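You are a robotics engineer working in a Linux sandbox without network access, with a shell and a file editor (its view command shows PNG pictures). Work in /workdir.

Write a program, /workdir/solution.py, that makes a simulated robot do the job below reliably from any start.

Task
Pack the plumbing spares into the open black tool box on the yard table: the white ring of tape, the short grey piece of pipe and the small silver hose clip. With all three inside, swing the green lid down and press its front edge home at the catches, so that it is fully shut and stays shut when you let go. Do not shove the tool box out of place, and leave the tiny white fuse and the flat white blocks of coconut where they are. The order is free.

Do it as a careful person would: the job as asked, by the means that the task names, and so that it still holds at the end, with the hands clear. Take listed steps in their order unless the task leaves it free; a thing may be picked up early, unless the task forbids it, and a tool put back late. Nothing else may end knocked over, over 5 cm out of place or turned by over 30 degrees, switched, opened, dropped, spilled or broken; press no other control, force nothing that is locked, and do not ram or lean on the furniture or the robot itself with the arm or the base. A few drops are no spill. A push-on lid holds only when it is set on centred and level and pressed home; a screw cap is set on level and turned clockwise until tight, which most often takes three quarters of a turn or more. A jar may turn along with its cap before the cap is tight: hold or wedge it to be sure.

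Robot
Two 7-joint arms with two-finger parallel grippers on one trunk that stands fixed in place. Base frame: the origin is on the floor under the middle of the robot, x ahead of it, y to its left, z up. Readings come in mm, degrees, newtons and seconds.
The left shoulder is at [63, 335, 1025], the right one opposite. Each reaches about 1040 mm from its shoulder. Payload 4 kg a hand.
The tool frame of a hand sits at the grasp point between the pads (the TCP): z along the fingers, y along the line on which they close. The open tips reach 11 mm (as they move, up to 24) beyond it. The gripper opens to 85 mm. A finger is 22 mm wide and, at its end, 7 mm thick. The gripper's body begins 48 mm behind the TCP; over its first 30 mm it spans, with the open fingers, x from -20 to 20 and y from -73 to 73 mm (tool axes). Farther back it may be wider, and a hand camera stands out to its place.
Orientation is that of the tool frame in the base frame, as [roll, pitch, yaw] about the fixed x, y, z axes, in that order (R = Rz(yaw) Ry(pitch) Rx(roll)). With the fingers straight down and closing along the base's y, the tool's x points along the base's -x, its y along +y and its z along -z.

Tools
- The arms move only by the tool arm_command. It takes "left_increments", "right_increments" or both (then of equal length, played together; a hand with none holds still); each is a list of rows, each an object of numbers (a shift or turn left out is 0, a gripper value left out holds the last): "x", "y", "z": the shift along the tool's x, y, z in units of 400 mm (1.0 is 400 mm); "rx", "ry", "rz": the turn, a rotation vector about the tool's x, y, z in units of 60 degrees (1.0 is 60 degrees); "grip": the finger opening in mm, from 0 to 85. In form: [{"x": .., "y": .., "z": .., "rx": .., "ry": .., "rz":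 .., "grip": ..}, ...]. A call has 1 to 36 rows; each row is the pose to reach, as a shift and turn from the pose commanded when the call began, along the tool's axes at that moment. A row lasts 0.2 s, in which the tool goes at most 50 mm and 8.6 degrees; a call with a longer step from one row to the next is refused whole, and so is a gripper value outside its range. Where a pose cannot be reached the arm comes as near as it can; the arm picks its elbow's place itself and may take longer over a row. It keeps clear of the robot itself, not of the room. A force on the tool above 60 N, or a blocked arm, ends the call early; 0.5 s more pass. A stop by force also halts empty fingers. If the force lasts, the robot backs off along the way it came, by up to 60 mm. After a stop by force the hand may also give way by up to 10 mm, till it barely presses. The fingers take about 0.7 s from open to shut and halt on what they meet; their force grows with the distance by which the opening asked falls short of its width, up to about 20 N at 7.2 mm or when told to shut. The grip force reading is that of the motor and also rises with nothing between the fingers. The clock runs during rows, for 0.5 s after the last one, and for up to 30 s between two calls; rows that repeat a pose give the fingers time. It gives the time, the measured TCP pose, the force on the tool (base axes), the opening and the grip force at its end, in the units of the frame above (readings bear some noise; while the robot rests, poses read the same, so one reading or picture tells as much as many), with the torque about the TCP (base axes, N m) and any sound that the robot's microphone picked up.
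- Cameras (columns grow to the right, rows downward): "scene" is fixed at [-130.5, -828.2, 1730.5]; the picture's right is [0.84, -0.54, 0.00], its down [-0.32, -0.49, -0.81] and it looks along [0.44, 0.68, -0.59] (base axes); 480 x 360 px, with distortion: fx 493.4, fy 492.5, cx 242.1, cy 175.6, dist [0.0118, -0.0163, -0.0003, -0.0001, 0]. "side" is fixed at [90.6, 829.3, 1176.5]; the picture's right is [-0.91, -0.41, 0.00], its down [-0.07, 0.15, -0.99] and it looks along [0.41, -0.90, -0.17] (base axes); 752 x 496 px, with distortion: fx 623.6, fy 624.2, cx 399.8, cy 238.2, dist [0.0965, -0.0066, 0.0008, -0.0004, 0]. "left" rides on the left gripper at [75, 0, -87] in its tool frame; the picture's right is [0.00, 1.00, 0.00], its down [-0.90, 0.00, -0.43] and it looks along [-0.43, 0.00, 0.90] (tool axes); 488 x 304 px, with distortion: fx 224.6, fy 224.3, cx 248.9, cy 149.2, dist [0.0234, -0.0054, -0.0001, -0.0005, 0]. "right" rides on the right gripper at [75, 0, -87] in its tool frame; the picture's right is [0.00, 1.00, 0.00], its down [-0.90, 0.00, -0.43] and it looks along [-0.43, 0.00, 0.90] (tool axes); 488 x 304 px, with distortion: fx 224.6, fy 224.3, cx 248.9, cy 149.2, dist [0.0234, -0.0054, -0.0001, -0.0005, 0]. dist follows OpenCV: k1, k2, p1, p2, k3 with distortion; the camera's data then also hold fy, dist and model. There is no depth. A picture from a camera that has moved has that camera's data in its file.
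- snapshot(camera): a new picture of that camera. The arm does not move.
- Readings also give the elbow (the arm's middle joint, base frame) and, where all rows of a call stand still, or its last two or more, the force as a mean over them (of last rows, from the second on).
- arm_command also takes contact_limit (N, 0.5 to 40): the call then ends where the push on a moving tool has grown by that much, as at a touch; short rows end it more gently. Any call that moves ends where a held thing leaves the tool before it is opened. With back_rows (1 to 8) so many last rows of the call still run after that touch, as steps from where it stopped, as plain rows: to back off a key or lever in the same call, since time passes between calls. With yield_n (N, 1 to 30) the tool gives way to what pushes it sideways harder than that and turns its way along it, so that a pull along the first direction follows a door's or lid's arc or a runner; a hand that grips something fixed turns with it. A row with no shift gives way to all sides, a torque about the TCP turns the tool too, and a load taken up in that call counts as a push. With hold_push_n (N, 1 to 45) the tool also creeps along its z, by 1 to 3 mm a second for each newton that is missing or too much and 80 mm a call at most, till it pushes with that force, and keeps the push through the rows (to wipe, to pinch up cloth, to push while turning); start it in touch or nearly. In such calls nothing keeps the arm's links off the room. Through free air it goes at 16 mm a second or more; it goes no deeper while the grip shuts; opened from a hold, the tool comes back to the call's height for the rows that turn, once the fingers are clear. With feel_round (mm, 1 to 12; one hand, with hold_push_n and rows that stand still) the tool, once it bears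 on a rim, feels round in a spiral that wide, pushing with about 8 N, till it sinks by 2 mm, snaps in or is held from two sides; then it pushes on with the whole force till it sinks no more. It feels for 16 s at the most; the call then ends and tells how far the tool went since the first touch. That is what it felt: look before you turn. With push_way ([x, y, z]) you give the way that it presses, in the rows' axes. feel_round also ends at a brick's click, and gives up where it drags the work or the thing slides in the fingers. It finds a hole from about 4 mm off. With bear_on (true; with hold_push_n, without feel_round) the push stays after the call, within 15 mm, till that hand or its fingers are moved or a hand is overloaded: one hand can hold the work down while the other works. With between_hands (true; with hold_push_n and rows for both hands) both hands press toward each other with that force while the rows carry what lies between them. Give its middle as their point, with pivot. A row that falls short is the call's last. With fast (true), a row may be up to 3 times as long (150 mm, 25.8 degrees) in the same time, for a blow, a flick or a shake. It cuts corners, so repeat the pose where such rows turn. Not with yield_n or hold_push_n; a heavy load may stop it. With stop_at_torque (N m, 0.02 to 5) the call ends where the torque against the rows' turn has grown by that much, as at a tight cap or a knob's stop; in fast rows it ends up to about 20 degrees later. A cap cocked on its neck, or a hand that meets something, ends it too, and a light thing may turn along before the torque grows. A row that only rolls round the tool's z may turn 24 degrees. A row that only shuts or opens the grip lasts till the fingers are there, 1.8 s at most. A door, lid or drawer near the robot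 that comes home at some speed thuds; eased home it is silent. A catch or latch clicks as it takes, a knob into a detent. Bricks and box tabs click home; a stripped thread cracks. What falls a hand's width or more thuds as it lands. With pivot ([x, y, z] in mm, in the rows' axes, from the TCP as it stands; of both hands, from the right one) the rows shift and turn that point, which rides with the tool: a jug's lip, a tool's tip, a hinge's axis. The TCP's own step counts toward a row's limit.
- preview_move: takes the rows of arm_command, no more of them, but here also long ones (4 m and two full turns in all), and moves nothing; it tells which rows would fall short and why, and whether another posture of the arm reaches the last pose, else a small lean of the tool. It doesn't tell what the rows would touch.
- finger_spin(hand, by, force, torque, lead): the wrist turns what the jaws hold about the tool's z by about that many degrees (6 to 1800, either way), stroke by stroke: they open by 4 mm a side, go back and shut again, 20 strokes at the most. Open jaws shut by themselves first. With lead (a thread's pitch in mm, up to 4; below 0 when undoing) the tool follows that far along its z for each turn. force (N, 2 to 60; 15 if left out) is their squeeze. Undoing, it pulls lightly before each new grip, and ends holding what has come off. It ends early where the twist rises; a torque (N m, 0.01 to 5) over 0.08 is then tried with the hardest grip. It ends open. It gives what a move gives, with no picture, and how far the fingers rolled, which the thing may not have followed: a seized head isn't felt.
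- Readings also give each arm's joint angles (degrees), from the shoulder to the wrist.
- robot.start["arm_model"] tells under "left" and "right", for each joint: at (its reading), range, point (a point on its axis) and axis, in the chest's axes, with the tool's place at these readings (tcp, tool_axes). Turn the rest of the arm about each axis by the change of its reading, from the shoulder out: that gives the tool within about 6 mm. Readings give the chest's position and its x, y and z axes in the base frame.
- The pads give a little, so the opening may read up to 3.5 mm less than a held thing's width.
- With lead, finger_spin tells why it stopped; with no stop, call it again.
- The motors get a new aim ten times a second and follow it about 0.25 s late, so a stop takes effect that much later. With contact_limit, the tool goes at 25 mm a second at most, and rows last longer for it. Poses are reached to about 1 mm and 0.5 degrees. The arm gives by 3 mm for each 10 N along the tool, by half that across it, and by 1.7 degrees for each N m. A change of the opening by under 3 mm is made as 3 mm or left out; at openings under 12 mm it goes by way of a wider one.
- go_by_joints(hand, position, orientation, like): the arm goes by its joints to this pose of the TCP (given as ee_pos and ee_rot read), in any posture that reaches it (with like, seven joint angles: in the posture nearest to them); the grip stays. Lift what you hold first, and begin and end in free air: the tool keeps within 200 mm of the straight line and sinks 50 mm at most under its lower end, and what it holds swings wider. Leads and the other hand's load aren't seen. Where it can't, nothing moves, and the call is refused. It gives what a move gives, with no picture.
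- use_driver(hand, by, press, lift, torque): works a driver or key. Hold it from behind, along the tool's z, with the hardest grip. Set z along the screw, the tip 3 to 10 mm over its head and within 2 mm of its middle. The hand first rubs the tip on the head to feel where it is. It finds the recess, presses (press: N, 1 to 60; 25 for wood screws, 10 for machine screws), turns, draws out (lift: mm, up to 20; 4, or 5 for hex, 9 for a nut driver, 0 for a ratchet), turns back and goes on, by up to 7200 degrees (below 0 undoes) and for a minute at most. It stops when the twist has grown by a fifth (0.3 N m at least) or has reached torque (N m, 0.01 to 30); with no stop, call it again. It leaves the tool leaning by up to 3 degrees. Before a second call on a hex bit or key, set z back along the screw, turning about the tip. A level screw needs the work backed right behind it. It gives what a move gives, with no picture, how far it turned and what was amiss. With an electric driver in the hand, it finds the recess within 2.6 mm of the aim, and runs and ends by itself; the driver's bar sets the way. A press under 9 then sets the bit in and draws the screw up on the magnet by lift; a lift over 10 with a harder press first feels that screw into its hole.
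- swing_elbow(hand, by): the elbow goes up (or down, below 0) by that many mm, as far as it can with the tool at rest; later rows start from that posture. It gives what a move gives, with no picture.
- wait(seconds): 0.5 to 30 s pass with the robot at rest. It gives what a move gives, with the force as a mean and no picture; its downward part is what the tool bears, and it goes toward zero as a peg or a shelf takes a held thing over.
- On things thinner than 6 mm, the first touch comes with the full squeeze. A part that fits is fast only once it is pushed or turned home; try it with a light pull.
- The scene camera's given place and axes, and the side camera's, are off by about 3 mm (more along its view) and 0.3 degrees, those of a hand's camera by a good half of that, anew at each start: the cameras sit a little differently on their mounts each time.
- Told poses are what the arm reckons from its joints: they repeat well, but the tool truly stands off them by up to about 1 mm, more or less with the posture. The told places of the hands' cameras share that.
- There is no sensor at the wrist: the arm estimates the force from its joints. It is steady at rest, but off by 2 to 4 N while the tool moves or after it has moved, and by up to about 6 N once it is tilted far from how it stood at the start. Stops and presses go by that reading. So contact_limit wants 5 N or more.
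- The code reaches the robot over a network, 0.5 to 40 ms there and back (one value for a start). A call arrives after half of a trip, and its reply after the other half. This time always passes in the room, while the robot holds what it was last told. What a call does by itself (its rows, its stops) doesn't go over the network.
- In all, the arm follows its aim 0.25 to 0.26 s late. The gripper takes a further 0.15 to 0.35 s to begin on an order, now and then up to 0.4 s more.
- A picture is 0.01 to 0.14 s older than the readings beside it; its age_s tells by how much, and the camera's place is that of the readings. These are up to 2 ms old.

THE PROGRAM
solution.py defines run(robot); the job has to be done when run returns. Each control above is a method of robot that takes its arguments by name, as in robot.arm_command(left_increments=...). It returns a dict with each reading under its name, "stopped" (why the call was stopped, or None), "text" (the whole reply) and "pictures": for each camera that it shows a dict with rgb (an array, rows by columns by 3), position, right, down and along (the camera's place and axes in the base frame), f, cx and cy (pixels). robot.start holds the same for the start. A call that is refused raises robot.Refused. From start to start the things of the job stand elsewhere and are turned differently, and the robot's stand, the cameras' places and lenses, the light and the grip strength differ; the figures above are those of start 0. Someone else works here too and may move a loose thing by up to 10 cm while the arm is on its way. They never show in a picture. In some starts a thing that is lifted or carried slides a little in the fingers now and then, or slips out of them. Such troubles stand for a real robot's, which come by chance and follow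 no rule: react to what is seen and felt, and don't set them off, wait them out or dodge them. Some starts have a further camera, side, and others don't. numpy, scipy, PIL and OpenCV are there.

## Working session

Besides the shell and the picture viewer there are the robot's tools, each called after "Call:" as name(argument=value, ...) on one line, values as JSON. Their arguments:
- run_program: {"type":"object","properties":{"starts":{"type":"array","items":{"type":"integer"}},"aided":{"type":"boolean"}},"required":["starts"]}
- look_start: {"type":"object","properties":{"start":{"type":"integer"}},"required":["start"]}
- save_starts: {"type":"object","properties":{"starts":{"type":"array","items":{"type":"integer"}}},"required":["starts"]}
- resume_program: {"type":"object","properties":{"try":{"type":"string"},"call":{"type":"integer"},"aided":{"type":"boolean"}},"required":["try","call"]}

Start 0 reads:
time: 0.0
left_ee_pos: [351.2, 135.0, 1166.9]
left_ee_rot: [180.0, 0.0, 180.0]
left_ft_force: [0.0, 0.0, 0.0]
left_moment: [0.0, 0.0, 0.0]
left_gripper_width: 85.2
left_grip_force: 0.0
left_joint angles: [31.8, 5.2, -2.0, 78.8, 0.2, 96.0, 146.2]
left_elbow: [94.9, 314.1, 1444.1]
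right_ee_pos: [352.9, -129.9, 1210.6]
right_ee_rot: [179.8, 0.2, 179.9]
right_ft_force: [0.0, 0.0, 0.0]
right_moment: [0.0, 0.0, 0.0]
right_gripper_width: 85.2
right_grip_force: 0.2
right_joint angles: [22.7, 7.2, -13.9, 68.7, 1.8, 104.0, 143.9]
right_elbow: [109.0, -315.1, 1442.1]
chest position: [0.2, -0.0, 1024.7]
chest axes: [[1.0, -0.0004, 0.0], [0.0004, 1.0, 0.0], [0.0, 0.0, 1.0]]
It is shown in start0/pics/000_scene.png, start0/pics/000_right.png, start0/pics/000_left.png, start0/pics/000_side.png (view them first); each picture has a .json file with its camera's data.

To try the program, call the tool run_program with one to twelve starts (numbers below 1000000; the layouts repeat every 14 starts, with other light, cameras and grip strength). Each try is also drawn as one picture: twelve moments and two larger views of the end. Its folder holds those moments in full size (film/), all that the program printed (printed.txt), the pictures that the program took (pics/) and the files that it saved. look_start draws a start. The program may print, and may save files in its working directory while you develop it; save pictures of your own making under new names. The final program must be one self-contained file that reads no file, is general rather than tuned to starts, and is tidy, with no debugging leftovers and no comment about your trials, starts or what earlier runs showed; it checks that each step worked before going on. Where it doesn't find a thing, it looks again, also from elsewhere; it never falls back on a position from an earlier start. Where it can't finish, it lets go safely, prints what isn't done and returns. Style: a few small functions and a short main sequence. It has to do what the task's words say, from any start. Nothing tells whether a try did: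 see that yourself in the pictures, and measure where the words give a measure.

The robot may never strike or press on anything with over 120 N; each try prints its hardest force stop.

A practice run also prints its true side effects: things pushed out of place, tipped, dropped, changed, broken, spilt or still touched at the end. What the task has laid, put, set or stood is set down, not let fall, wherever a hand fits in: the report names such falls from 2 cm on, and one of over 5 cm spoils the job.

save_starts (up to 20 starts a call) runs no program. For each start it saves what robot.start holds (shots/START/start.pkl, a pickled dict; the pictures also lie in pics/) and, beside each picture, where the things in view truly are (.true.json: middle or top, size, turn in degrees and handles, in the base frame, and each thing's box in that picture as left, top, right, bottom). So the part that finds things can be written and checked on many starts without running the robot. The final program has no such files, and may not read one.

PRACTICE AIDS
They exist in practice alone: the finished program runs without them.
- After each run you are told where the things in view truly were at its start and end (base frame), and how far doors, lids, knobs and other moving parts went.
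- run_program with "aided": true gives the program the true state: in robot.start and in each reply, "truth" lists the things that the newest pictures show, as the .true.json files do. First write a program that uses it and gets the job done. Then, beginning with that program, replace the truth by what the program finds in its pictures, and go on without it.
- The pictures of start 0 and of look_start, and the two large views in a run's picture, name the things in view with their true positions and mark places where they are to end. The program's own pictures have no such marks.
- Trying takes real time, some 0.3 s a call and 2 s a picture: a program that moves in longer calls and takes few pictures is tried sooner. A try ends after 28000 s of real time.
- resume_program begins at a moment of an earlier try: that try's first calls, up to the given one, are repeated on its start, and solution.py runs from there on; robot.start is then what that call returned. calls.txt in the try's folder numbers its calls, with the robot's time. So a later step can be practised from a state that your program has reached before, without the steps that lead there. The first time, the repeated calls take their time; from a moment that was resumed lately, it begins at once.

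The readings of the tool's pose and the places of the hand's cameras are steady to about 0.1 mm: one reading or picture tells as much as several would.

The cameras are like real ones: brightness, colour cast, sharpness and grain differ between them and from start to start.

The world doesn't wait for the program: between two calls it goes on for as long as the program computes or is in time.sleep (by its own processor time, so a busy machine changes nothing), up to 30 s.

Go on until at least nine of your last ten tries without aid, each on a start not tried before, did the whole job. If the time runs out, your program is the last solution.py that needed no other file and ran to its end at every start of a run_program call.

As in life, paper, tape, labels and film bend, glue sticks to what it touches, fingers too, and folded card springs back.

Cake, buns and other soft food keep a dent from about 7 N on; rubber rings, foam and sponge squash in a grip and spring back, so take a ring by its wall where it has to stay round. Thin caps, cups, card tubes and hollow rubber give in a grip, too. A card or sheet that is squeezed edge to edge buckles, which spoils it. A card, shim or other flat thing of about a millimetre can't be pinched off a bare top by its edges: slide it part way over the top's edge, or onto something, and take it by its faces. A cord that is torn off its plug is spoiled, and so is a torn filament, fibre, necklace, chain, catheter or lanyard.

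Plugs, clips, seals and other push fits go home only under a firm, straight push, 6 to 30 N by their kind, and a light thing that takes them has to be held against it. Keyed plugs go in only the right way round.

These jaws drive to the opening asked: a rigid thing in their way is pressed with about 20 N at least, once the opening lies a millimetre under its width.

```bash
cd /workdir; ls -laR . | head -50; cat start0/pics/*.json; nproc; free -g; python3 -V; pip list 2>/dev/null
```

```text
.:
total 16
drwxr-xr-x  4 agent agent 4096 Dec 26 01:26 .
drwxr-xr-x 22 root  root  4096 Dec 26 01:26 ..
drwxr-xr-x  2 agent agent 4096 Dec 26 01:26 pics
drwxr-xr-x  3 agent agent 4096 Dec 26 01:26 start0

./pics:
total 8
drwxr-xr-x 2 agent agent 4096 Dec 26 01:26 .
drwxr-xr-x 4 agent agent 4096 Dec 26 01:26 ..

./start0:
total 12
drwxr-xr-x 3 agent agent 4096 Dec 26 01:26 .
drwxr-xr-x 4 agent agent 4096 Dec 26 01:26 ..
drwxr-xr-x 2 agent agent 4096 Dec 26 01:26 pics

./start0/pics:
total 1052
drwxr-xr-x 2 agent agent   4096 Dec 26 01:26 .
drwxr-xr-x 3 agent agent   4096 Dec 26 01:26 ..
-rw-r--r-- 1 agent agent    271 Jan  1  1970 000_left.json
-rw-r--r-- 1 agent agent 204632 Jan  1  1970 000_left.png
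-rw-r--r-- 1 agent agent    272 Jan  1  1970 000_right.json
-rw-r--r-- 1 agent agent 224387 Jan  1  1970 000_right.png
-rw-r--r-- 1 agent agent    278 Jan  1  1970 000_scene.json
-rw-r--r-- 1 agent agent 224415 Jan  1  1970 000_scene.png
-rw-r--r-- 1 agent agent    275 Jan  1  1970 000_side.json
-rw-r--r-- 1 agent agent 395347 Jan  1  1970 000_side.png
{"position": [275.3, 135.7, 1253.8], "right": [-0.001, 1.0, 0.0007], "down": [0.9029, 0.0006, 0.4299], "along": [0.4299, 0.001, -0.9029], "f": 224.6, "cx": 248.9, "cy": 149.2, "fy": 224.3, "dist": [0.0234, -0.0054, -0.0001, -0.0005, 0], "model": "radial", "age_s": 0.026}{"position": [278.2, -130.4, 1298.7], "right": [0.0002, 1.0, 0.0031], "down": [0.901, -0.0016, 0.4338], "along": [0.4338, 0.0027, -0.901], "f": 224.6, "cx": 248.9, "cy": 149.2, "fy": 224.3, "dist": [0.0234, -0.0054, -0.0001, -0.0005, 0], "model": "radial", "age_s": 0.039}{"position": [-130.5, -828.2, 1730.5], "right": [0.8403, -0.5421, 0.0], "down": [-0.3181, -0.4932, -0.8097], "along": [0.4389, 0.6804, -0.5869], "f": 493.4, "cx": 242.1, "cy": 175.6, "fy": 492.5, "dist": [0.0118, -0.0163, -0.0003, -0.0001, 0], "model": "radial", "age_s": 0.063}{"position": [90.6, 829.3, 1176.5], "right": [-0.9101, -0.4143, 0.0], "down": [-0.0685, 0.1504, -0.9863], "along": [0.4086, -0.8976, -0.1652], "f": 623.6, "cx": 399.8, "cy": 238.2, "fy": 624.2, "dist": [0.0965, -0.0066, 0.0008, -0.0004, 0], "model": "radial", "age_s": 0.081}2
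               total        used        free      shared  buff/cache   available
Mem:               3           0           3           0           0           3
Swap:              0           0           0
Python 3.13.15
```

View /workdir/start0/pics/000_scene.png

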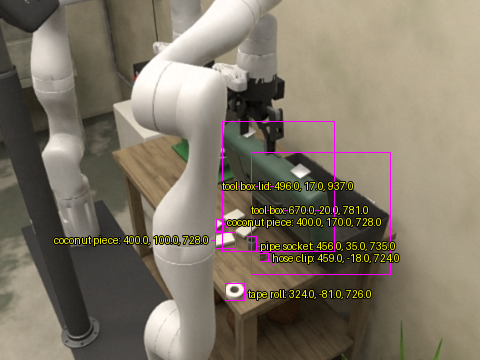

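View /workdir/start0/pics/000_right.png

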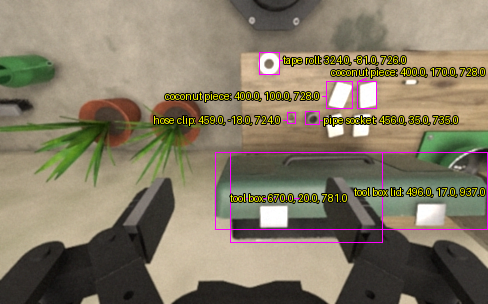

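View /workdir/start0/pics/000_left.png

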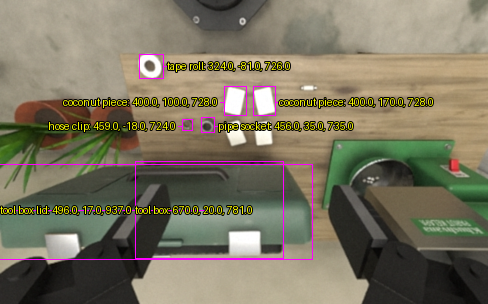

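View /workdir/start0/pics/000_side.png

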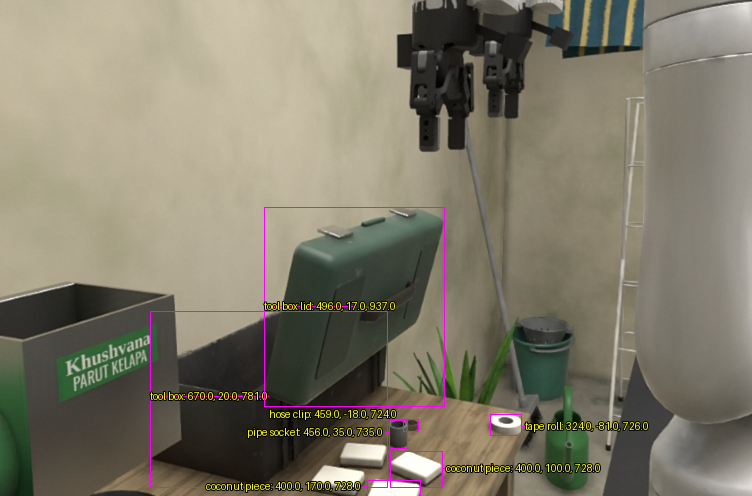

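Call:
save_starts(starts=[0,1,2,3,4,5,6,7,8,9,10,11,12,13,14,15,16,17,18,19])

```text
shots/0: start.pkl, pics/000_scene.true.json, pics/000_right.true.json, pics/000_left.true.json, pics/000_side.true.json
shots/1: start.pkl, pics/000_scene.true.json, pics/000_right.true.json, pics/000_left.true.json, pics/000_side.true.json
shots/2: start.pkl, pics/000_scene.true.json, pics/000_right.true.json, pics/000_left.true.json, pics/000_side.true.json
shots/3: start.pkl, pics/000_scene.true.json, pics/000_right.true.json, pics/000_left.true.json, pics/000_side.true.json
shots/4: start.pkl, pics/000_scene.true.json, pics/000_right.true.json, pics/000_left.true.json, pics/000_side.true.json
shots/5: start.pkl, pics/000_scene.true.json, pics/000_right.true.json, pics/000_left.true.json, pics/000_side.true.json
shots/6: start.pkl, pics/000_scene.true.json, pics/000_right.true.json, pics/000_left.true.json, pics/000_side.true.json
shots/7: start.pkl, pics/000_scene.true.json, pics/000_right.true.json, pics/000_left.true.json, pics/000_side.true.json
shots/8: start.pkl, pics/000_scene.true.json, pics/000_right.true.json, pics/000_left.true.json, pics/000_side.true.json
shots/9: start.pkl, pics/000_scene.true.json, pics/000_right.true.json, pics/000_left.true.json, pics/000_side.true.json
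shots/10: start.pkl, pics/000_scene.true.json, pics/000_right.true.json, pics/000_left.true.json, pics/000_side.true.json
shots/11: start.pkl, pics/000_scene.true.json, pics/000_right.true.json, pics/000_left.true.json, pics/000_side.true.json
shots/12: start.pkl, pics/000_scene.true.json, pics/000_right.true.json, pics/000_left.true.json, pics/000_side.true.json
shots/13: start.pkl, pics/000_scene.true.json, pics/000_right.true.json, pics/000_left.true.json, pics/000_side.true.json
shots/14: start.pkl, pics/000_scene.true.json, pics/000_right.true.json, pics/000_left.true.json, pics/000_side.true.json
shots/15: start.pkl, pics/000_scene.true.json, pics/000_right.true.json, pics/000_left.true.json, pics/000_side.true.json
shots/16: start.pkl, pics/000_scene.true.json, pics/000_right.true.json, pics/000_left.true.json, pics/000_side.true.json
shots/17: start.pkl, pics/000_scene.true.json, pics/000_right.true.json, pics/000_left.true.json, pics/000_side.true.json
shots/18: start.pkl, pics/000_scene.true.json, pics/000_right.true.json, pics/000_left.true.json, pics/000_side.true.json
shots/19: start.pkl, pics/000_scene.true.json, pics/000_right.true.json, pics/000_left.true.json, pics/000_side.true.json
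```

```bash
cd /workdir; ls shots/0 shots/0/pics shots/1/pics; cat shots/0/pics/000_left.true.json; echo; python3 -c "
import pickle
d=pickle.load(open('shots/0/start.pkl','rb'))
for k,v in d.items():
    if k=='pictures':
        for c,p in v.items(): print(c,{a:(b.shape if hasattr(b,'shape') and a=='rgb' else b) for a,b in p.items()})
    else: print(k,repr(v))
"; python3 -c "
import numpy, scipy, cv2, PIL; print(numpy.__version__, scipy.__version__, cv2.__version__, PIL.__version__)
import matplotlib"; which gcc g++ cc
```

```text
shots/0:
pics
start.pkl

shots/0/pics:
000_left.json
000_left.png
000_left.true.json
000_right.json
000_right.png
000_right.true.json
000_scene.json
000_scene.png
000_scene.true.json
000_side.json
000_side.png
000_side.true.json

shots/1/pics:
000_left.json
000_left.png
000_left.true.json
000_right.json
000_right.png
000_right.true.json
000_scene.json
000_scene.png
000_scene.true.json
000_side.json
000_side.png
000_side.true.json
{"time_s": 0.0, "things": [{"name": "tape roll", "centre": [324.0, -81.0, 726.0], "size": [48.0, 48.0, 12.0], "yaw": -134.0, "tilt": 0, "foot_top_z": [720.0, 732.0], "box": [139, 54, 163, 78]}, {"name": "tool box", "centre": [670.0, 20.0, 781.0], "size": [400.0, 208.0, 123.0], "yaw": 91.0, "tilt": 0, "foot_top_z": [720.0, 843.0], "box": [135, 161, 283, 258]}, {"name": "pipe socket", "centre": [456.0, 35.0, 735.0], "size": [28.0, 28.0, 30.0], "yaw": -138.0, "tilt": 0, "foot_top_z": [720.0, 750.0], "box": [201, 117, 214, 132]}, {"name": "hose clip", "centre": [459.0, -18.0, 724.0], "size": [28.0, 21.0, 9.0], "yaw": -2.0, "tilt": 0, "foot_top_z": [720.0, 729.0], "box": [182, 119, 192, 130]}, {"name": "tool box lid", "centre": [496.0, 17.0, 937.0], "handles": [[503.0, 17.0, 1049.0]], "moves": "turns", "axis": [0.02, -1.0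, 0.0], "pivot": [564.0, 18.0, 844.0], "now": 105.0, "shut_open": [0.0, 105.0], "box": [-1, 164, 312, 259]}, {"name": "coconut piece", "centre": [400.0, 100.0, 728.0], "size": [60.0, 40.0, 16.0], "yaw": 167.0, "tilt": 0, "foot_top_z": [720.0, 736.0], "box": [224, 86, 246, 115]}, {"name": "coconut piece", "centre": [400.0, 170.0, 728.0], "size": [60.0, 40.0, 16.0], "yaw": -167.0, "tilt": 0, "foot_top_z": [720.0, 736.0], "box": [253, 86, 275, 115]}]}
stopped None
text 'time: 0.0\nleft_ee_pos: [351.2, 135.0, 1166.9]\nleft_ee_rot: [180.0, 0.0, 180.0]\nleft_ft_force: [0.0, 0.0, 0.0]\nleft_moment: [0.0, 0.0, 0.0]\nleft_gripper_width: 85.2\nleft_grip_force: 0.0\nleft_joint angles: [31.8, 5.2, -2.0, 78.8, 0.2, 96.0, 146.2]\nleft_elbow: [94.9, 314.1, 1444.1]\nright_ee_pos: [352.9, -129.9, 1210.6]\nright_ee_rot: [179.8, 0.2, 179.9]\nright_ft_force: [0.0, 0.0, 0.0]\nright_moment: [0.0, 0.0, 0.0]\nright_gripper_width: 85.2\nright_grip_force: 0.2\nright_joint angles: [22.7, 7.2, -13.9, 68.7, 1.8, 104.0, 143.9]\nright_elbow: [109.0, -315.1, 1442.1]\nchest position: [0.2, -0.0, 1024.7]\nchest axes: [[1.0, -0.0004, 0.0], [0.0004, 1.0, 0.0], [0.0, 0.0, 1.0]]'
time 0.0
left_ee_pos [351.2, 135.0, 1166.9]
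left_ee_rot [180.0, 0.0, 180.0]
left_ft_force [0.0, 0.0, 0.0]
left_moment [0.0, 0.0, 0.0]
left_gripper_width 85.2
left_grip_force 0.0
left_joint angles [31.8, 5.2, -2.0, 78.8, 0.2, 96.0, 146.2]
left_elbow [94.9, 314.1, 1444.1]
right_ee_pos [352.9, -129.9, 1210.6]
right_ee_rot [179.8, 0.2, 179.9]
right_ft_force [0.0, 0.0, 0.0]
right_moment [0.0, 0.0, 0.0]
right_gripper_width 85.2
right_grip_force 0.2
right_joint angles [22.7, 7.2, -13.9, 68.7, 1.8, 104.0, 143.9]
right_elbow [109.0, -315.1, 1442.1]
chest position [0.2, -0.0, 1024.7]
chest axes [[1.0, -0.0004, 0.0], [0.0004, 1.0, 0.0], [0.0, 0.0, 1.0]]
scene {'position': array([-130.5, -828.2, 1730.5]), 'right': array([ 0.8403, -0.5421,  0.    ]), 'down': array([-0.3181, -0.4932, -0.8097]), 'along': array([ 0.4389,  0.6804, -0.5869]), 'f': 493.4, 'cx': 242.1, 'cy': 175.6, 'fy': 492.5, 'dist': array([ 0.0118, -0.0163, -0.0003, -0.0001,  0.    ]), 'model': 'radial', 'age_s': 0.063, 'rgb': (360, 480, 3)}
right {'position': array([ 278.2, -130.4, 1298.7]), 'right': array([2.0e-04, 1.0e+00, 3.1e-03]), 'down': array([ 0.901 , -0.0016,  0.4338]), 'along': array([ 0.4338,  0.0027, -0.901 ]), 'f': 224.6, 'cx': 248.9, 'cy': 149.2, 'fy': 224.3, 'dist': array([ 0.0234, -0.0054, -0.0001, -0.0005,  0.    ]), 'model': 'radial', 'age_s': 0.039, 'rgb': (304, 488, 3)}
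left {'position': array([ 275.3,  135.7, 1253.8]), 'right': array([-1.e-03,  1.e+00,  7.e-04]), 'down': array([9.029e-01, 6.000e-04, 4.299e-01]), 'along': array([ 0.4299,  0.001 , -0.9029]), 'f': 224.6, 'cx': 248.9, 'cy': 149.2, 'fy': 224.3, 'dist': array([ 0.0234, -0.0054, -0.0001, -0.0005,  0.    ]), 'model': 'radial', 'age_s': 0.026, 'rgb': (304, 488, 3)}
side {'position': array([  90.6,  829.3, 1176.5]), 'right': array([-0.9101, -0.4143,  0.    ]), 'down': array([-0.0685,  0.1504, -0.9863]), 'along': array([ 0.4086, -0.8976, -0.1652]), 'f': 623.6, 'cx': 399.8, 'cy': 238.2, 'fy': 624.2, 'dist': array([ 0.0965, -0.0066,  0.0008, -0.0004,  0.    ]), 'model': 'radial', 'age_s': 0.081, 'rgb': (496, 752, 3)}
arm_model {'left': {'at': [31.77, 5.23, -2.03, 78.82, 0.17, 96.0, 146.19], 'range': [[-175.0, 175.0], [-126.0, 126.0], [-175.0, 175.0], [2.0, 145.0], [-175.0, 175.0], [-117.0, 117.0], [-175.0, 175.0]], 'point': [[60.0, 330.0, -128.4], [62.8, 334.6, 0.0], [82.5, 329.9, 209.5], [95.3, 314.5, 419.0], [264.0, 194.0, 440.7], [351.5, 135.3, 451.7], [351.3, 135.1, 284.2]], 'axis': [[0.0, 0.0, -1.0], [0.5265, 0.8502, 0.0], [0.0775, -0.048, 0.9958], [0.5561, 0.8311, -0.0032], [0.8268, -0.5528, 0.1037], [0.5559, 0.8313, -0.0003], [-0.0009, 0.0002, -1.0]], 'slides': [False, False, False, False, False, False, False], 'tcp': [351.2, 135.2, 142.2], 'tool_axes': [[-1.0, -0.0006, 0.0009], [-0.0006, 1.0, 0.0002], [-0.0009, 0.0002, -1.0]]}, 'right': {'at': [22.67, 7.23, -13.92, 68.71, 1.78, 104.02, 143.9], 'range': [[-175.0, 175.0], [-126.0, 126.0], [-175.0, 175.0], [2.0, 145.0], [-175.0, 175.0], [-117.0, 117.0], [-175.0, 175.0]], 'point': [[60.0, -330.0, -128.4], [62.1, -335.0, 0.0], [89.0, -330.6, 208.7], [109.6, -315.3, 417.6], [269.1, -191.3, 469.2], [352.0, -130.8, 495.3], [352.5,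 -130.2, 327.8]], 'axis': [[0.0, 0.0, 1.0], [-0.3854, 0.9227, 0.0], [-0.1161, -0.0485, -0.992], [-0.5944, 0.8036, 0.0303], [-0.7836, -0.5703, -0.2465], [-0.5885, 0.8085, 0.0002], [-0.0034, -0.0027, 1.0]], 'slides': [False, False, False, False, False, False, False], 'tcp': [353.0, -129.8, 185.8], 'tool_axes': [[-1.0, 0.0008, -0.0034], [0.0008, 1.0, 0.0027], [0.0034, 0.0027, -1.0]]}}
2.3.5 1.16.1 4.12.0 12.3.0Traceback (most recent call last):
  File "<string>", line 3, in <module>
    import matplotlib
ModuleNotFoundError: No module named 'matplotlib'
which: no gcc in (/usr/local/sbin:/usr/local/bin:/usr/sbin:/usr/bin:/sbin:/bin)
which: no g++ in (/usr/local/sbin:/usr/local/bin:/usr/sbin:/usr/bin:/sbin:/bin)
which: no cc in (/usr/local/sbin:/usr/local/bin:/usr/sbin:/usr/bin:/sbin:/bin)
```

```bash
cd /workdir; mkdir -p dev view; cat > dev/summ.py <<'E'
import json,glob,pickle,sys
for s in map(int,sys.argv[1:]):
    d=pickle.load(open(f'shots/{s}/start.pkl','rb'))
    T={}
    for f in glob.glob(f'shots/{s}/pics/*.true.json'):
        for t in json.load(open(f))['things']:
            T[(t['name'],tuple(t['centre']))]=t
    print('==',s,list(d['pictures']),d['left_ee_pos'],d['right_ee_pos'],d['chest position'])
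    for k in sorted(T):
        t=T[k]
        print('   ',t['name'],t['centre'],t.get('size',''),t.get('yaw',''),t.get('tilt',''),t.get('pivot',''),t.get('now',''),t.get('axis',''),t.get('handles',''))
E
python3 dev/summ.py $(seq 0 16)
```

```text
== 0 ['scene', 'right', 'left', 'side'] [351.2, 135.0, 1166.9] [352.9, -129.9, 1210.6] [0.2, -0.0, 1024.7]
    coconut piece [400.0, 100.0, 728.0] [60.0, 40.0, 16.0] 167.0 0    
    coconut piece [400.0, 170.0, 728.0] [60.0, 40.0, 16.0] -167.0 0    
    hose clip [459.0, -18.0, 724.0] [28.0, 21.0, 9.0] -2.0 0    
    pipe socket [456.0, 35.0, 735.0] [28.0, 28.0, 30.0] -138.0 0    
    tape roll [324.0, -81.0, 726.0] [48.0, 48.0, 12.0] -134.0 0    
    tool box [670.0, 20.0, 781.0] [400.0, 208.0, 123.0] 91.0 0    
    tool box lid [496.0, 17.0, 937.0]    [564.0, 18.0, 844.0] 105.0 [0.02, -1.0, 0.0] [[503.0, 17.0, 1049.0]]
== 1 ['scene', 'right', 'left', 'side'] [357.2, 117.5, 1166.9] [353.3, -128.3, 1167.0] [-0.1, -0.0, 1024.7]
    coconut piece [418.0, 80.0, 728.0] [60.0, 40.0, 16.0] 167.0 0    
    coconut piece [418.0, 150.0, 728.0] [60.0, 40.0, 16.0] -167.0 0    
    hose clip [389.0, -46.0, 724.0] [28.0, 21.0, 9.0] 21.0 0    
    pipe socket [553.0, -78.0, 735.0] [28.0, 28.0, 30.0] -21.0 0    
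    tape roll [461.0, -158.0, 726.0] [48.0, 48.0, 12.0] -93.0 0    
    tool box [688.0, 30.0, 781.0] [400.0, 208.0, 123.0] -90.0 0    
    tool box lid [862.0, 30.0, 937.0]    [794.0, 30.0, 844.0] 105.0 [0.0, 1.0, 0.0] [[855.0, 30.0, 1049.0]]
== 2 ['scene', 'right', 'left', 'side'] [313.2, 207.9, 1231.6] [364.3, -95.0, 1167.3] [-0.1, -0.0, 1024.8]
    hose clip [477.0, 83.0, 724.0] [28.0, 21.0, 9.0] 69.0 0    
    pipe socket [487.0, -21.0, 735.0] [28.0, 28.0, 30.0] -169.0 0    
    tape roll [352.0, -26.0, 726.0] [48.0, 48.0, 12.0] -103.0 0    
    tool box [658.0, 102.0, 781.0] [400.0, 208.0, 123.0] 92.0 0    
    tool box lid [484.0, 96.0, 937.0]    [552.0, 98.0, 844.0] 105.0 [0.03, -1.0, 0.0] [[491.0, 97.0, 1049.0]]
== 3 ['scene', 'right', 'left', 'side'] [335.3, 170.2, 1204.0] [343.3, -153.8, 1167.1] [-0.0, 0.2, 1024.7]
    hose clip [560.0, 72.0, 724.0] [28.0, 21.0, 9.0] 129.0 0    
    pipe socket [448.0, 34.0, 735.0] [28.0, 28.0, 30.0] 4.0 0    
    tape roll [504.0, -54.0, 726.0] [48.0, 48.0, 12.0] -162.0 0    
    tool box [746.0, 71.0, 781.0] [400.0, 208.0, 123.0] 83.0 0    
    tool box lid [573.0, 91.0, 937.0]    [641.0, 83.0, 844.0] 105.0 [-0.12, -0.99, 0.0] [[580.0, 90.0, 1049.0]]
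== 4 ['scene', 'right', 'left', 'side'] [385.1, 251.8, 1167.4] [363.1, -98.5, 1167.4] [-0.0, 0.2, 1024.7]
    coconut piece [358.0, 180.0, 728.0] [60.0, 40.0, 16.0] 167.0 0    
    coconut piece [358.0, 250.0, 728.0] [60.0, 40.0, 16.0] -167.0 0    
    coconut piece [438.0, 180.0, 728.0] [60.0, 40.0, 16.0] -164.0 0    
    coconut piece [438.0, 250.0, 728.0] [60.0, 40.0, 16.0] -173.0 0    
    hose clip [463.0, 5.0, 724.0] [28.0, 21.0, 9.0] 18.0 0    
    pipe socket [448.0, 96.0, 735.0] [28.0, 28.0, 30.0] -19.0 0    
    tape roll [351.0, 28.0, 726.0] [48.0, 48.0, 12.0] -178.0 0    
    tool box [679.0, 131.0, 781.0] [400.0, 208.0, 123.0] 113.0 0    
    tool box lid [519.0, 62.0, 937.0]    [582.0, 89.0, 844.0] 105.0 [0.39, -0.92, 0.0] [[526.0, 65.0, 1049.0]]
== 5 ['scene', 'right', 'left', 'side'] [414.7, 198.1, 1167.6] [346.9, -145.9, 1167.3] [-0.1, -0.1, 1024.7]
    coconut piece [392.0, 130.0, 728.0] [60.0, 40.0, 16.0] -164.0 0    
    coconut piece [392.0, 200.0, 728.0] [60.0, 40.0, 16.0] -173.0 0    
    grating roller [555.0, 450.0, 905.0]    [555.0, 450.0, 905.0] 0.0 [0.0, -1.0, 0.0] 
    hose clip [426.0, 3.0, 724.0] [28.0, 21.0, 9.0] 91.0 0    
    pipe socket [427.0, -67.0, 735.0] [28.0, 28.0, 30.0] 177.0 0    
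    tape roll [299.0, -130.0, 726.0] [48.0, 48.0, 12.0] -167.0 0    
    tool box [647.0, 17.0, 781.0] [400.0, 208.0, 123.0] 74.0 0    
    tool box lid [479.0, 65.0, 937.0]    [545.0, 46.0, 844.0] 105.0 [-0.28, -0.96, 0.0] [[487.0, 63.0, 1049.0]]
== 6 ['scene', 'right', 'left', 'side'] [397.1, 231.7, 1167.4] [370.7, -60.2, 1166.6] [-0.1, -0.1, 1025.0]
    coconut piece [400.0, 210.0, 728.0] [60.0, 40.0, 16.0] 167.0 0    
    coconut piece [400.0, 280.0, 728.0] [60.0, 40.0, 16.0] -167.0 0    
    coconut piece [480.0, 210.0, 728.0] [60.0, 40.0, 16.0] -164.0 0    
    grating roller [605.0, 500.0, 905.0]    [605.0, 500.0, 905.0] 0.0 [0.0, -1.0, 0.0] 
    hose clip [455.0, 90.0, 724.0] [28.0, 21.0, 9.0] -151.0 0    
    pipe socket [363.0, 141.0, 735.0] [28.0, 28.0, 30.0] 87.0 0    
    tape roll [387.0, 59.0, 726.0] [48.0, 48.0, 12.0] -70.0 0    
    tool box [645.0, 132.0, 781.0] [400.0, 208.0, 123.0] -93.0 0    
    tool box lid [819.0, 122.0, 937.0]    [751.0, 126.0, 844.0] 105.0 [0.06, 1.0, 0.0] [[811.0, 122.0, 1049.0]]
== 7 ['scene', 'right', 'left', 'side'] [371.3, 271.1, 1167.4] [363.7, -94.9, 1166.8] [-0.0, -0.1, 1024.7]
    coconut piece [400.0, 202.0, 728.0] [60.0, 40.0, 16.0] 167.0 0    
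    coconut piece [400.0, 272.0, 728.0] [60.0, 40.0, 16.0] -167.0 0    
    hose clip [477.0, -96.0, 724.0] [28.0, 21.0, 9.0] -165.0 0    
    pipe socket [515.0, 137.0, 735.0] [28.0, 28.0, 30.0] 99.0 0    
    tape roll [337.0, 88.0, 726.0] [48.0, 48.0, 12.0] 85.0 0    
    tool box [689.0, 130.0, 781.0] [400.0, 208.0, 123.0] 94.0 0    
    tool box lid [515.0, 119.0, 937.0]    [583.0, 123.0, 844.0] 105.0 [0.06, -1.0, 0.0] [[523.0, 119.0, 1049.0]]
== 8 ['scene', 'right', 'left', 'side'] [358.6, 112.8, 1210.3] [386.6, -249.1, 1167.2] [0.1, 0.1, 1024.9]
    hose clip [412.0, -164.0, 724.0] [28.0, 21.0, 9.0] 92.0 0    
    pipe socket [594.0, -130.0, 735.0] [28.0, 28.0, 30.0] 152.0 0    
    tape roll [408.0, -61.0, 726.0] [48.0, 48.0, 12.0] 47.0 0    
    tool box [794.0, 5.0, 781.0] [400.0, 208.0, 123.0] 100.0 0    
    tool box lid [622.0, -25.0, 937.0]    [690.0, -13.0, 844.0] 105.0 [0.17, -0.99, 0.0] [[630.0, -24.0, 1049.0]]
== 9 ['scene', 'right', 'left', 'side'] [308.9, 215.3, 1209.5] [358.4, -114.8, 1166.7] [-0.1, 0.1, 1024.7]
    hose clip [335.0, 99.0, 724.0] [28.0, 21.0, 9.0] -21.0 0    
    pipe socket [333.0, 21.0, 735.0] [28.0, 28.0, 30.0] 111.0 0    
    tape roll [338.0, -59.0, 726.0] [48.0, 48.0, 12.0] -151.0 0    
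    tool box [757.0, 178.0, 781.0] [400.0, 208.0, 123.0] 80.0 0    
    tool box lid [586.0, 209.0, 937.0]    [653.0, 197.0, 844.0] 105.0 [-0.18, -0.98, 0.0] [[593.0, 208.0, 1049.0]]
== 10 ['scene', 'right', 'left', 'side'] [397.5, 231.6, 1167.2] [368.2, -77.3, 1167.1] [-0.1, 0.0, 1024.8]
    coconut piece [450.0, 252.0, 728.0] [60.0, 40.0, 16.0] 167.0 0    
    hose clip [495.0, -39.0, 724.0] [28.0, 21.0, 9.0] -17.0 0    
    pipe socket [499.0, 13.0, 735.0] [28.0, 28.0, 30.0] 84.0 0    
    tape roll [559.0, 46.0, 726.0] [48.0, 48.0, 12.0] -23.0 0    
    tool box [720.0, 202.0, 781.0] [400.0, 208.0, 123.0] -90.0 0    
    tool box lid [895.0, 202.0, 937.0]    [826.0, 202.0, 844.0] 105.0 [0.0, 1.0, 0.0] [[887.0, 202.0, 1049.0]]
== 11 ['scene', 'right', 'left', 'side'] [394.0, 236.3, 1167.2] [348.6, -141.9, 1167.3] [-0.1, -0.2, 1024.9]
    coconut piece [339.0, 200.0, 728.0] [60.0, 40.0, 16.0] -167.0 0    
    coconut piece [419.0, 200.0, 728.0] [60.0, 40.0, 16.0] -173.0 0    
    grating roller [605.0, 450.0, 905.0]    [605.0, 450.0, 905.0] 0.0 [0.0, -1.0, 0.0] 
    hose clip [383.0, 16.0, 724.0] [28.0, 21.0, 9.0] -137.0 0    
    pipe socket [374.0, -36.0, 735.0] [28.0, 28.0, 30.0] 102.0 0    
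    tape roll [438.0, -82.0, 726.0] [48.0, 48.0, 12.0] 175.0 0    
    tool box [637.0, 64.0, 781.0] [400.0, 208.0, 123.0] -103.0 0    
    tool box lid [807.0, 25.0, 937.0]    [740.0, 40.0, 844.0] 105.0 [0.22, 0.98, 0.0] [[800.0, 27.0, 1049.0]]
== 12 ['scene', 'right', 'left', 'side'] [383.9, 253.2, 1167.6] [368.6, -74.0, 1195.9] [-0.1, 0.1, 1024.9]
    coconut piece [400.0, 238.0, 728.0] [60.0, 40.0, 16.0] 167.0 0    
    coconut piece [400.0, 308.0, 728.0] [60.0, 40.0, 16.0] -167.0 0    
    grating roller [605.0, 500.0, 905.0]    [605.0, 500.0, 905.0] 0.0 [0.0, -1.0, 0.0] 
    hose clip [468.0, 130.0, 724.0] [28.0, 21.0, 9.0] -52.0 0    
    pipe socket [476.0, -3.0, 735.0] [28.0, 28.0, 30.0] -156.0 0    
    tape roll [357.0, 164.0, 726.0] [48.0, 48.0, 12.0] 40.0 0    
    tool box [684.0, 143.0, 781.0] [400.0, 208.0, 123.0] -90.0 0    
    tool box lid [859.0, 142.0, 937.0]    [790.0, 142.0, 844.0] 105.0 [0.0, 1.0, 0.0] [[851.0, 142.0, 1049.0]]
== 13 ['scene', 'right', 'left', 'side'] [320.4, 196.9, 1241.7] [365.0, -90.7, 1167.5] [0.0, 0.0, 1024.7]
    hose clip [454.0, 143.0, 724.0] [28.0, 21.0, 9.0] -116.0 0    
    pipe socket [505.0, 137.0, 735.0] [28.0, 28.0, 30.0] 21.0 0    
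    tape roll [409.0, -66.0, 726.0] [48.0, 48.0, 12.0] 26.0 0    
    tool box [670.0, 193.0, 781.0] [400.0, 208.0, 123.0] -90.0 0    
    tool box lid [844.0, 193.0, 937.0]    [776.0, 193.0, 844.0] 105.0 [0.0, 1.0, 0.0] [[837.0, 193.0, 1049.0]]
== 14 ['scene', 'right', 'left', 'side'] [352.3, 132.5, 1204.9] [339.9, -161.7, 1166.9] [0.0, -0.1, 1025.0]
    hose clip [459.0, -18.0, 724.0] [28.0, 21.0, 9.0] -2.0 0    
    pipe socket [456.0, 35.0, 735.0] [28.0, 28.0, 30.0] -138.0 0    
    tape roll [324.0, -81.0, 726.0] [48.0, 48.0, 12.0] -134.0 0    
    tool box [670.0, 20.0, 781.0] [400.0, 208.0, 123.0] 91.0 0    
    tool box lid [496.0, 17.0, 937.0]    [564.0, 18.0, 844.0] 105.0 [0.02, -1.0, 0.0] [[503.0, 17.0, 1049.0]]
== 15 ['scene', 'right', 'left', 'side'] [362.3, 101.2, 1167.2] [332.9, -175.1, 1239.7] [0.0, 0.3, 1024.8]
    coconut piece [418.0, 80.0, 728.0] [60.0, 40.0, 16.0] 167.0 0    
    coconut piece [418.0, 150.0, 728.0] [60.0, 40.0, 16.0] -167.0 0    
    hose clip [389.0, -46.0, 724.0] [28.0, 21.0, 9.0] 21.0 0    
    pipe socket [553.0, -78.0, 735.0] [28.0, 28.0, 30.0] -21.0 0    
    tape roll [461.0, -158.0, 726.0] [48.0, 48.0, 12.0] -93.0 0    
    tool box [688.0, 30.0, 781.0] [400.0, 208.0, 123.0] -90.0 0    
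    tool box lid [862.0, 30.0, 937.0]    [794.0, 30.0, 844.0] 105.0 [0.0, 1.0, 0.0] [[855.0, 30.0, 1049.0]]
== 16 ['scene', 'right', 'left', 'side'] [405.8, 215.9, 1167.4] [354.8, -125.5, 1167.5] [-0.0, -0.1, 1024.8]
    coconut piece [350.0, 209.0, 728.0] [60.0, 40.0, 16.0] 167.0 0    
    coconut piece [350.0, 279.0, 728.0] [60.0, 40.0, 16.0] -167.0 0    
    coconut piece [430.0, 209.0, 728.0] [60.0, 40.0, 16.0] -164.0 0    
    coconut piece [430.0, 279.0, 728.0] [60.0, 40.0, 16.0] -173.0 0    
    grating roller [555.0, 500.0, 905.0]    [555.0, 500.0, 905.0] 0.0 [0.0, -1.0, 0.0] 
    hose clip [477.0, 83.0, 724.0] [28.0, 21.0, 9.0] 69.0 0    
    pipe socket [487.0, -21.0, 735.0] [28.0, 28.0, 30.0] -169.0 0    
    tape roll [352.0, -26.0, 726.0] [48.0, 48.0, 12.0] -103.0 0    
    tool box [658.0, 102.0, 781.0] [400.0, 208.0, 123.0] 92.0 0    
    tool box lid [484.0, 96.0, 937.0]    [552.0, 98.0, 844.0] 105.0 [0.03, -1.0, 0.0] [[491.0, 97.0, 1049.0]]
```

```bash
cd /workdir; cat > dev/mont.py <<'E'
import sys,cv2,numpy as np
def mont(files,out,cols,scale=1.0,labels=None):
    ims=[]
    for i,f in enumerate(files):
        im=cv2.imread(f) if isinstance(f,str) else f
        if im is None: continue
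        im=cv2.resize(im,None,fx=scale,fy=scale,interpolation=cv2.INTER_CUBIC if scale>1 else cv2.INTER_AREA)
        l=labels[i] if labels else (f[-28:] if isinstance(f,str) else str(i))
        cv2.putText(im,l,(3,12),0,0.4,(0,255,255),1)
        ims.append(im)
    h=max(i.shape[0] for i in ims);w=max(i.shape[1] for i in ims)
    rows=(len(ims)+cols-1)//cols
    M=np.zeros((rows*h,cols*w,3),np.uint8)
    for k,im in enumerate(ims):
        M[(k//cols)*h:(k//cols)*h+im.shape[0],(k%cols)*w:(k%cols)*w+im.shape[1]]=im
    cv2.imwrite(out,M)
if __name__=='__main__':
    mont(sys.argv[4:],sys.argv[1],int(sys.argv[2]),float(sys.argv[3]))
E
python3 dev/mont.py view/a.png 4 1 $(for s in $(seq 0 15); do echo shots/$s/pics/000_left.png; done); python3 dev/mont.py view/b.png 4 1 $(for s in $(seq 0 15); do echo shots/$s/pics/000_scene.png; done)
```

```text
(no output)
```

View /workdir/view/a.png

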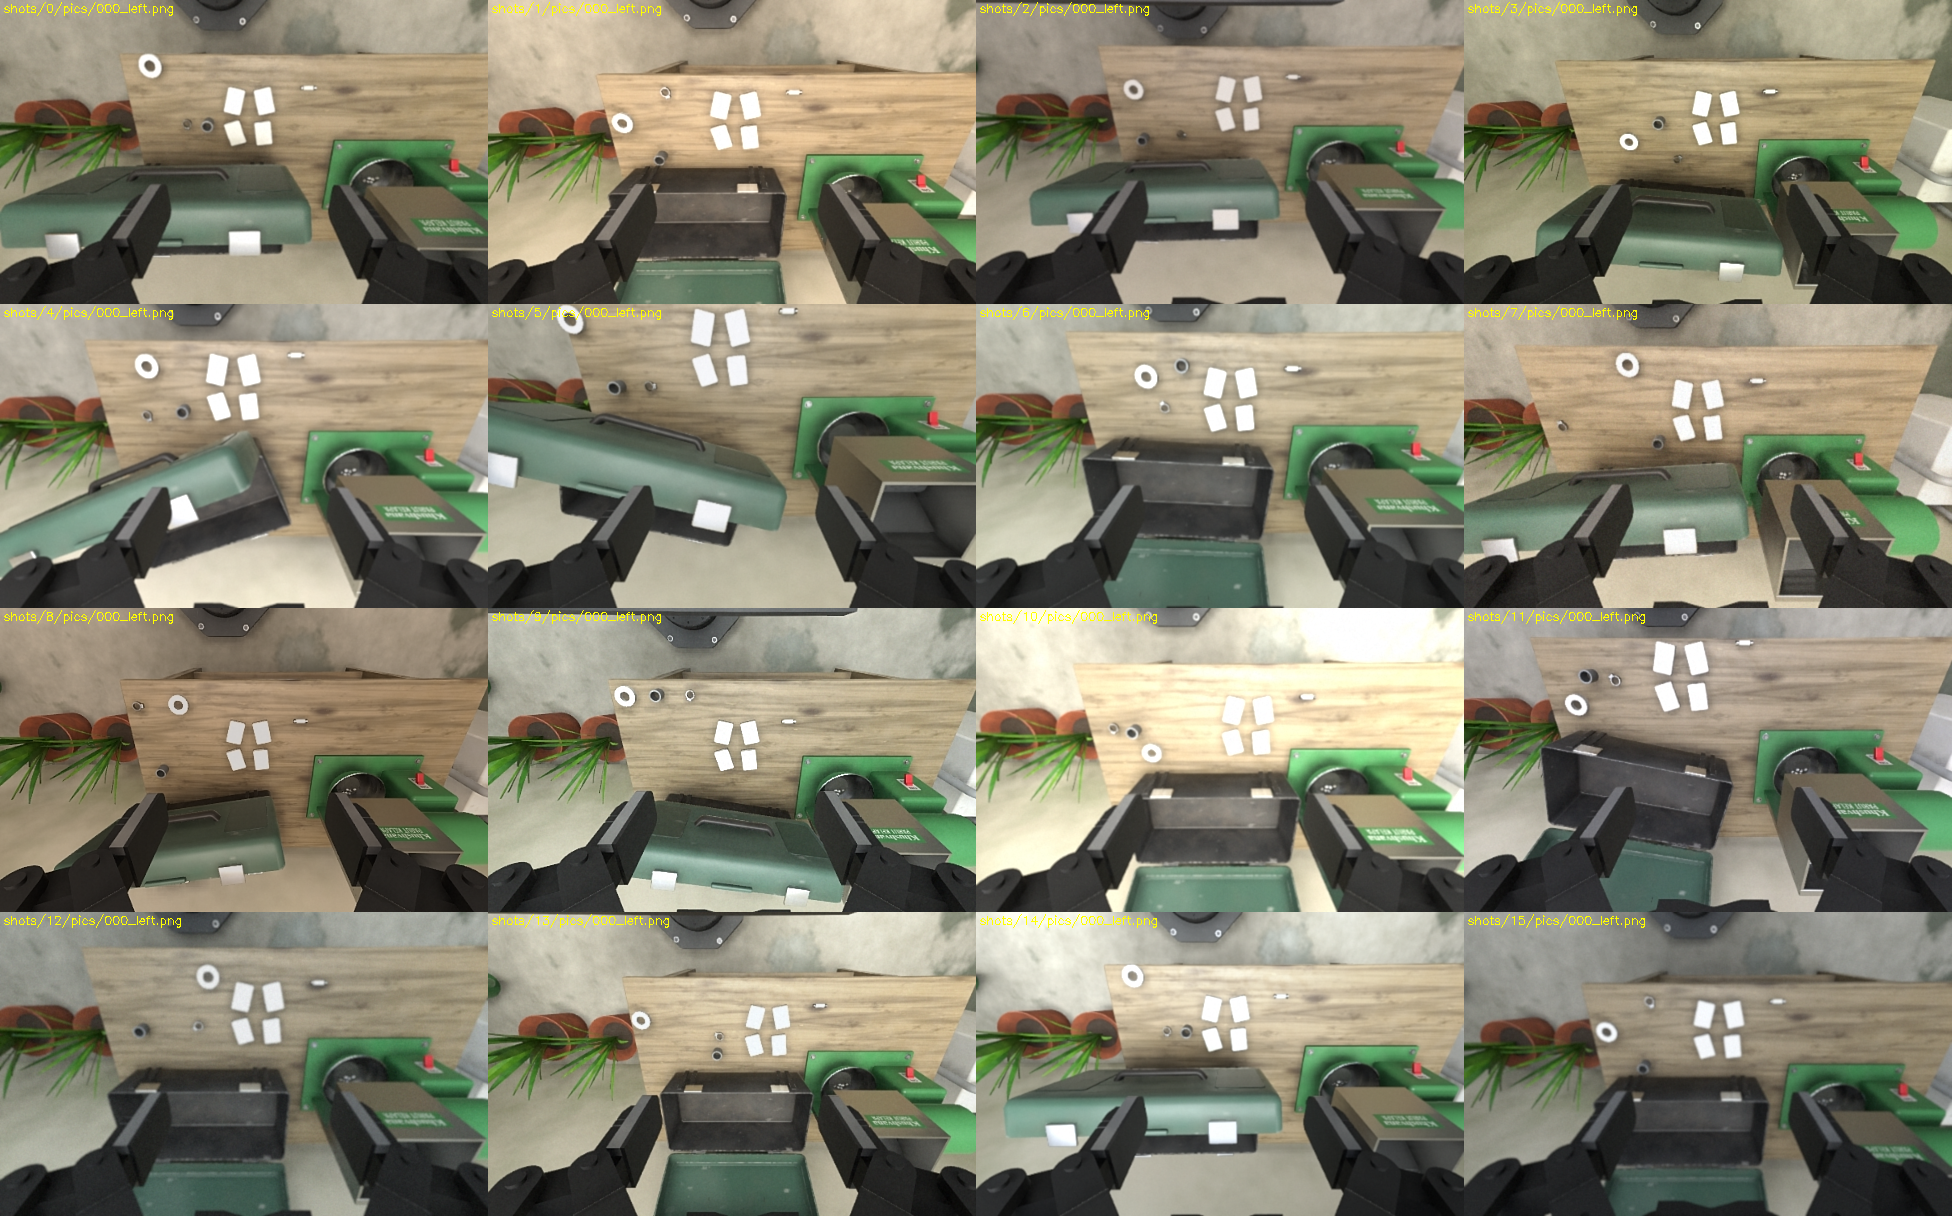

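View /workdir/view/b.png

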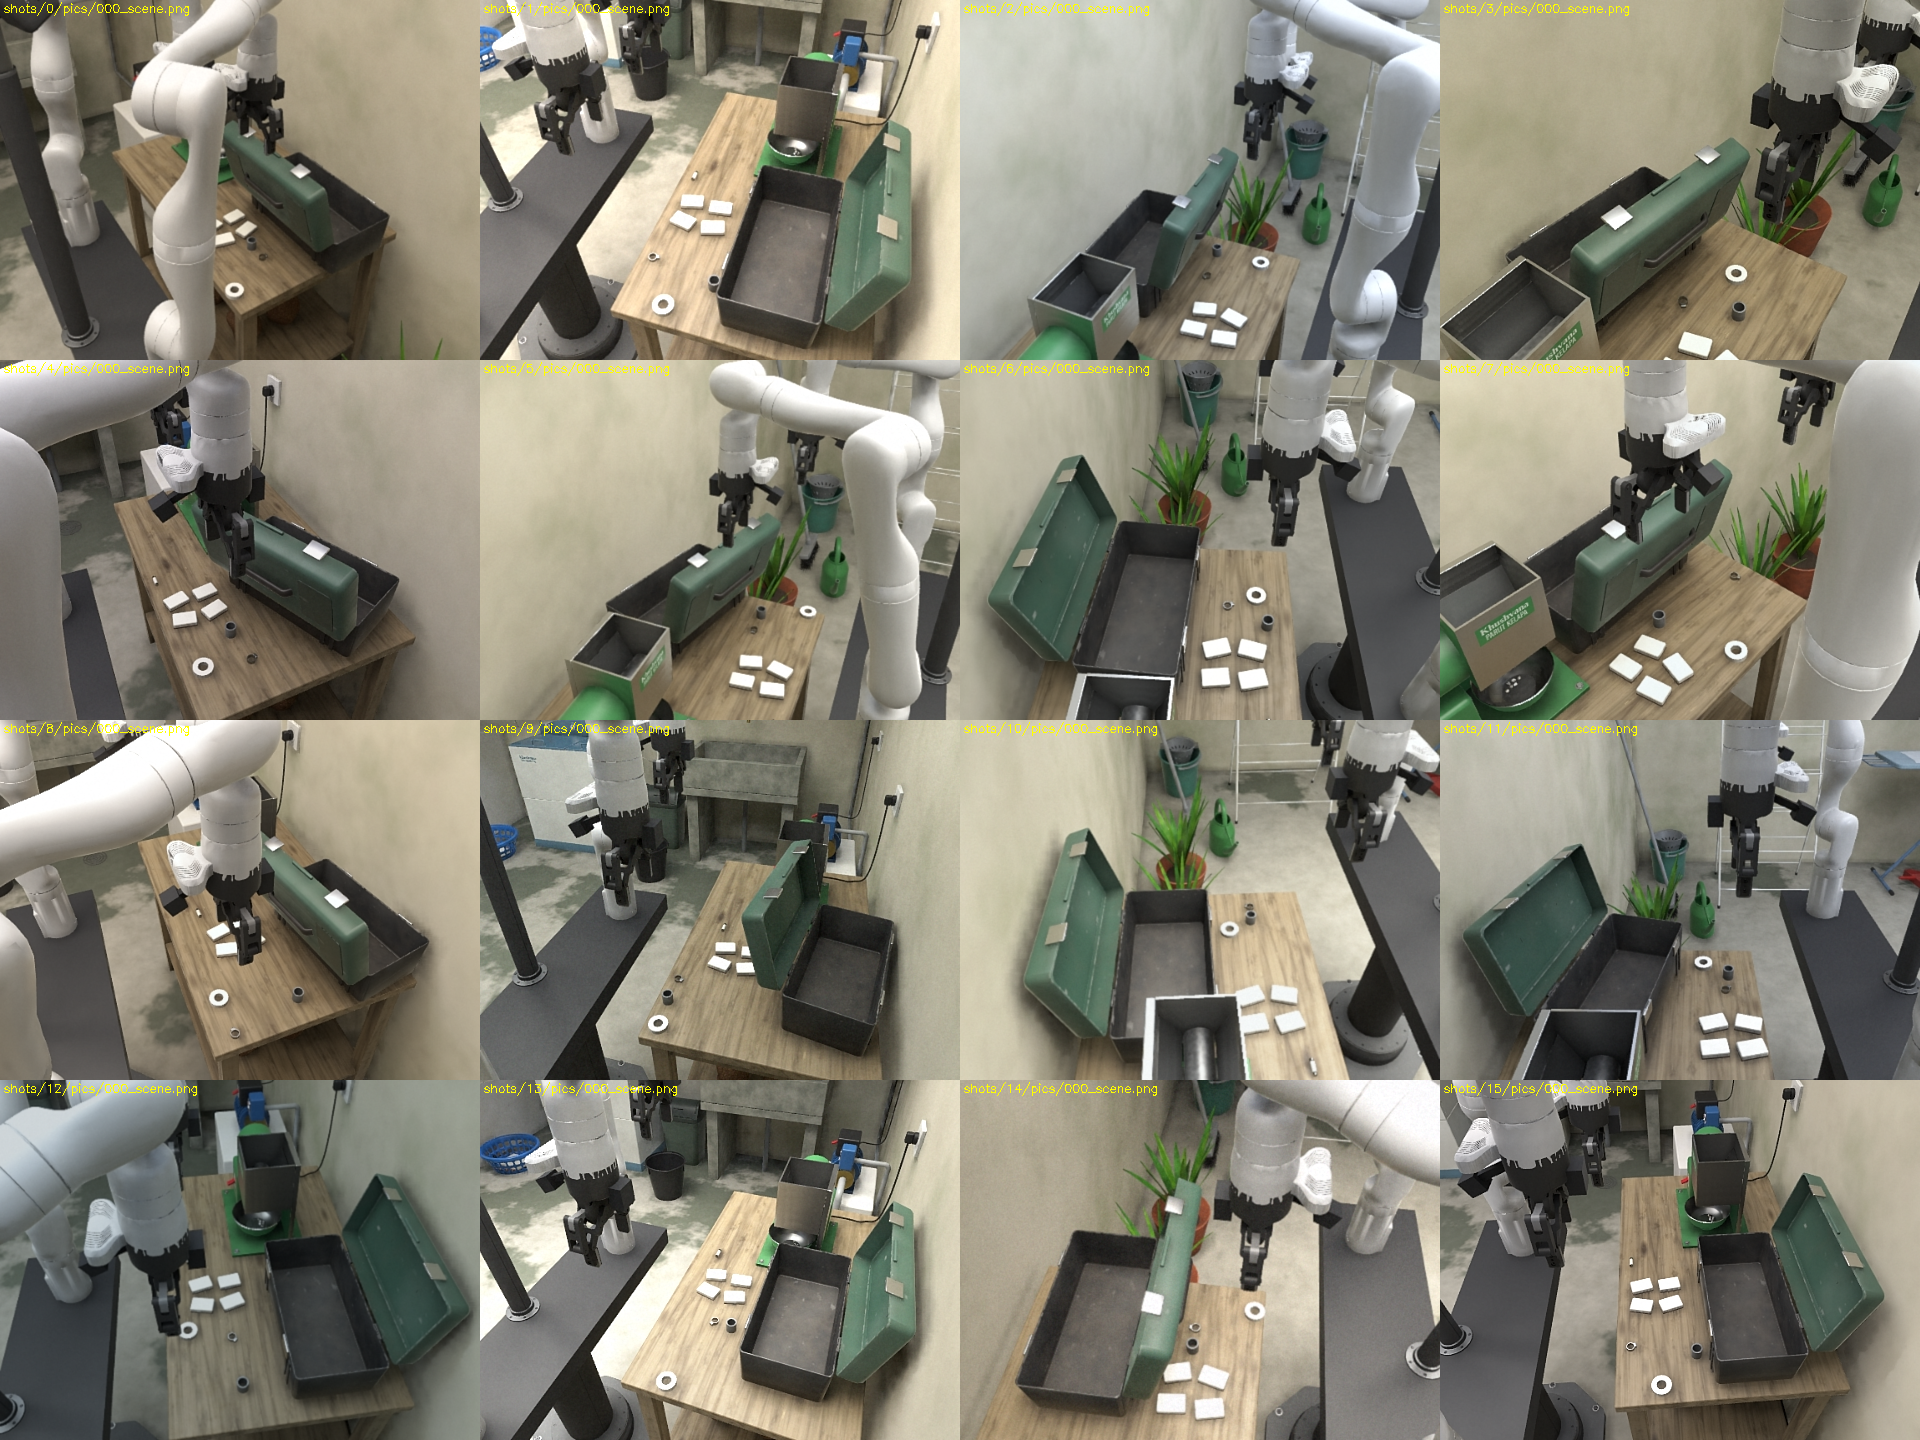

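```bash
cd /workdir; python3 dev/mont.py view/a.png 3 0.85 $(for s in 1 2 3 4 6 9 10 11 13; do echo shots/$s/pics/000_side.png; done); python3 dev/mont.py view/b.png 2 2 shots/14/pics/000_scene.png shots/6/pics/000_scene.png shots/3/pics/000_scene.png shots/13/pics/000_scene.png
```

```text
(no output)
```

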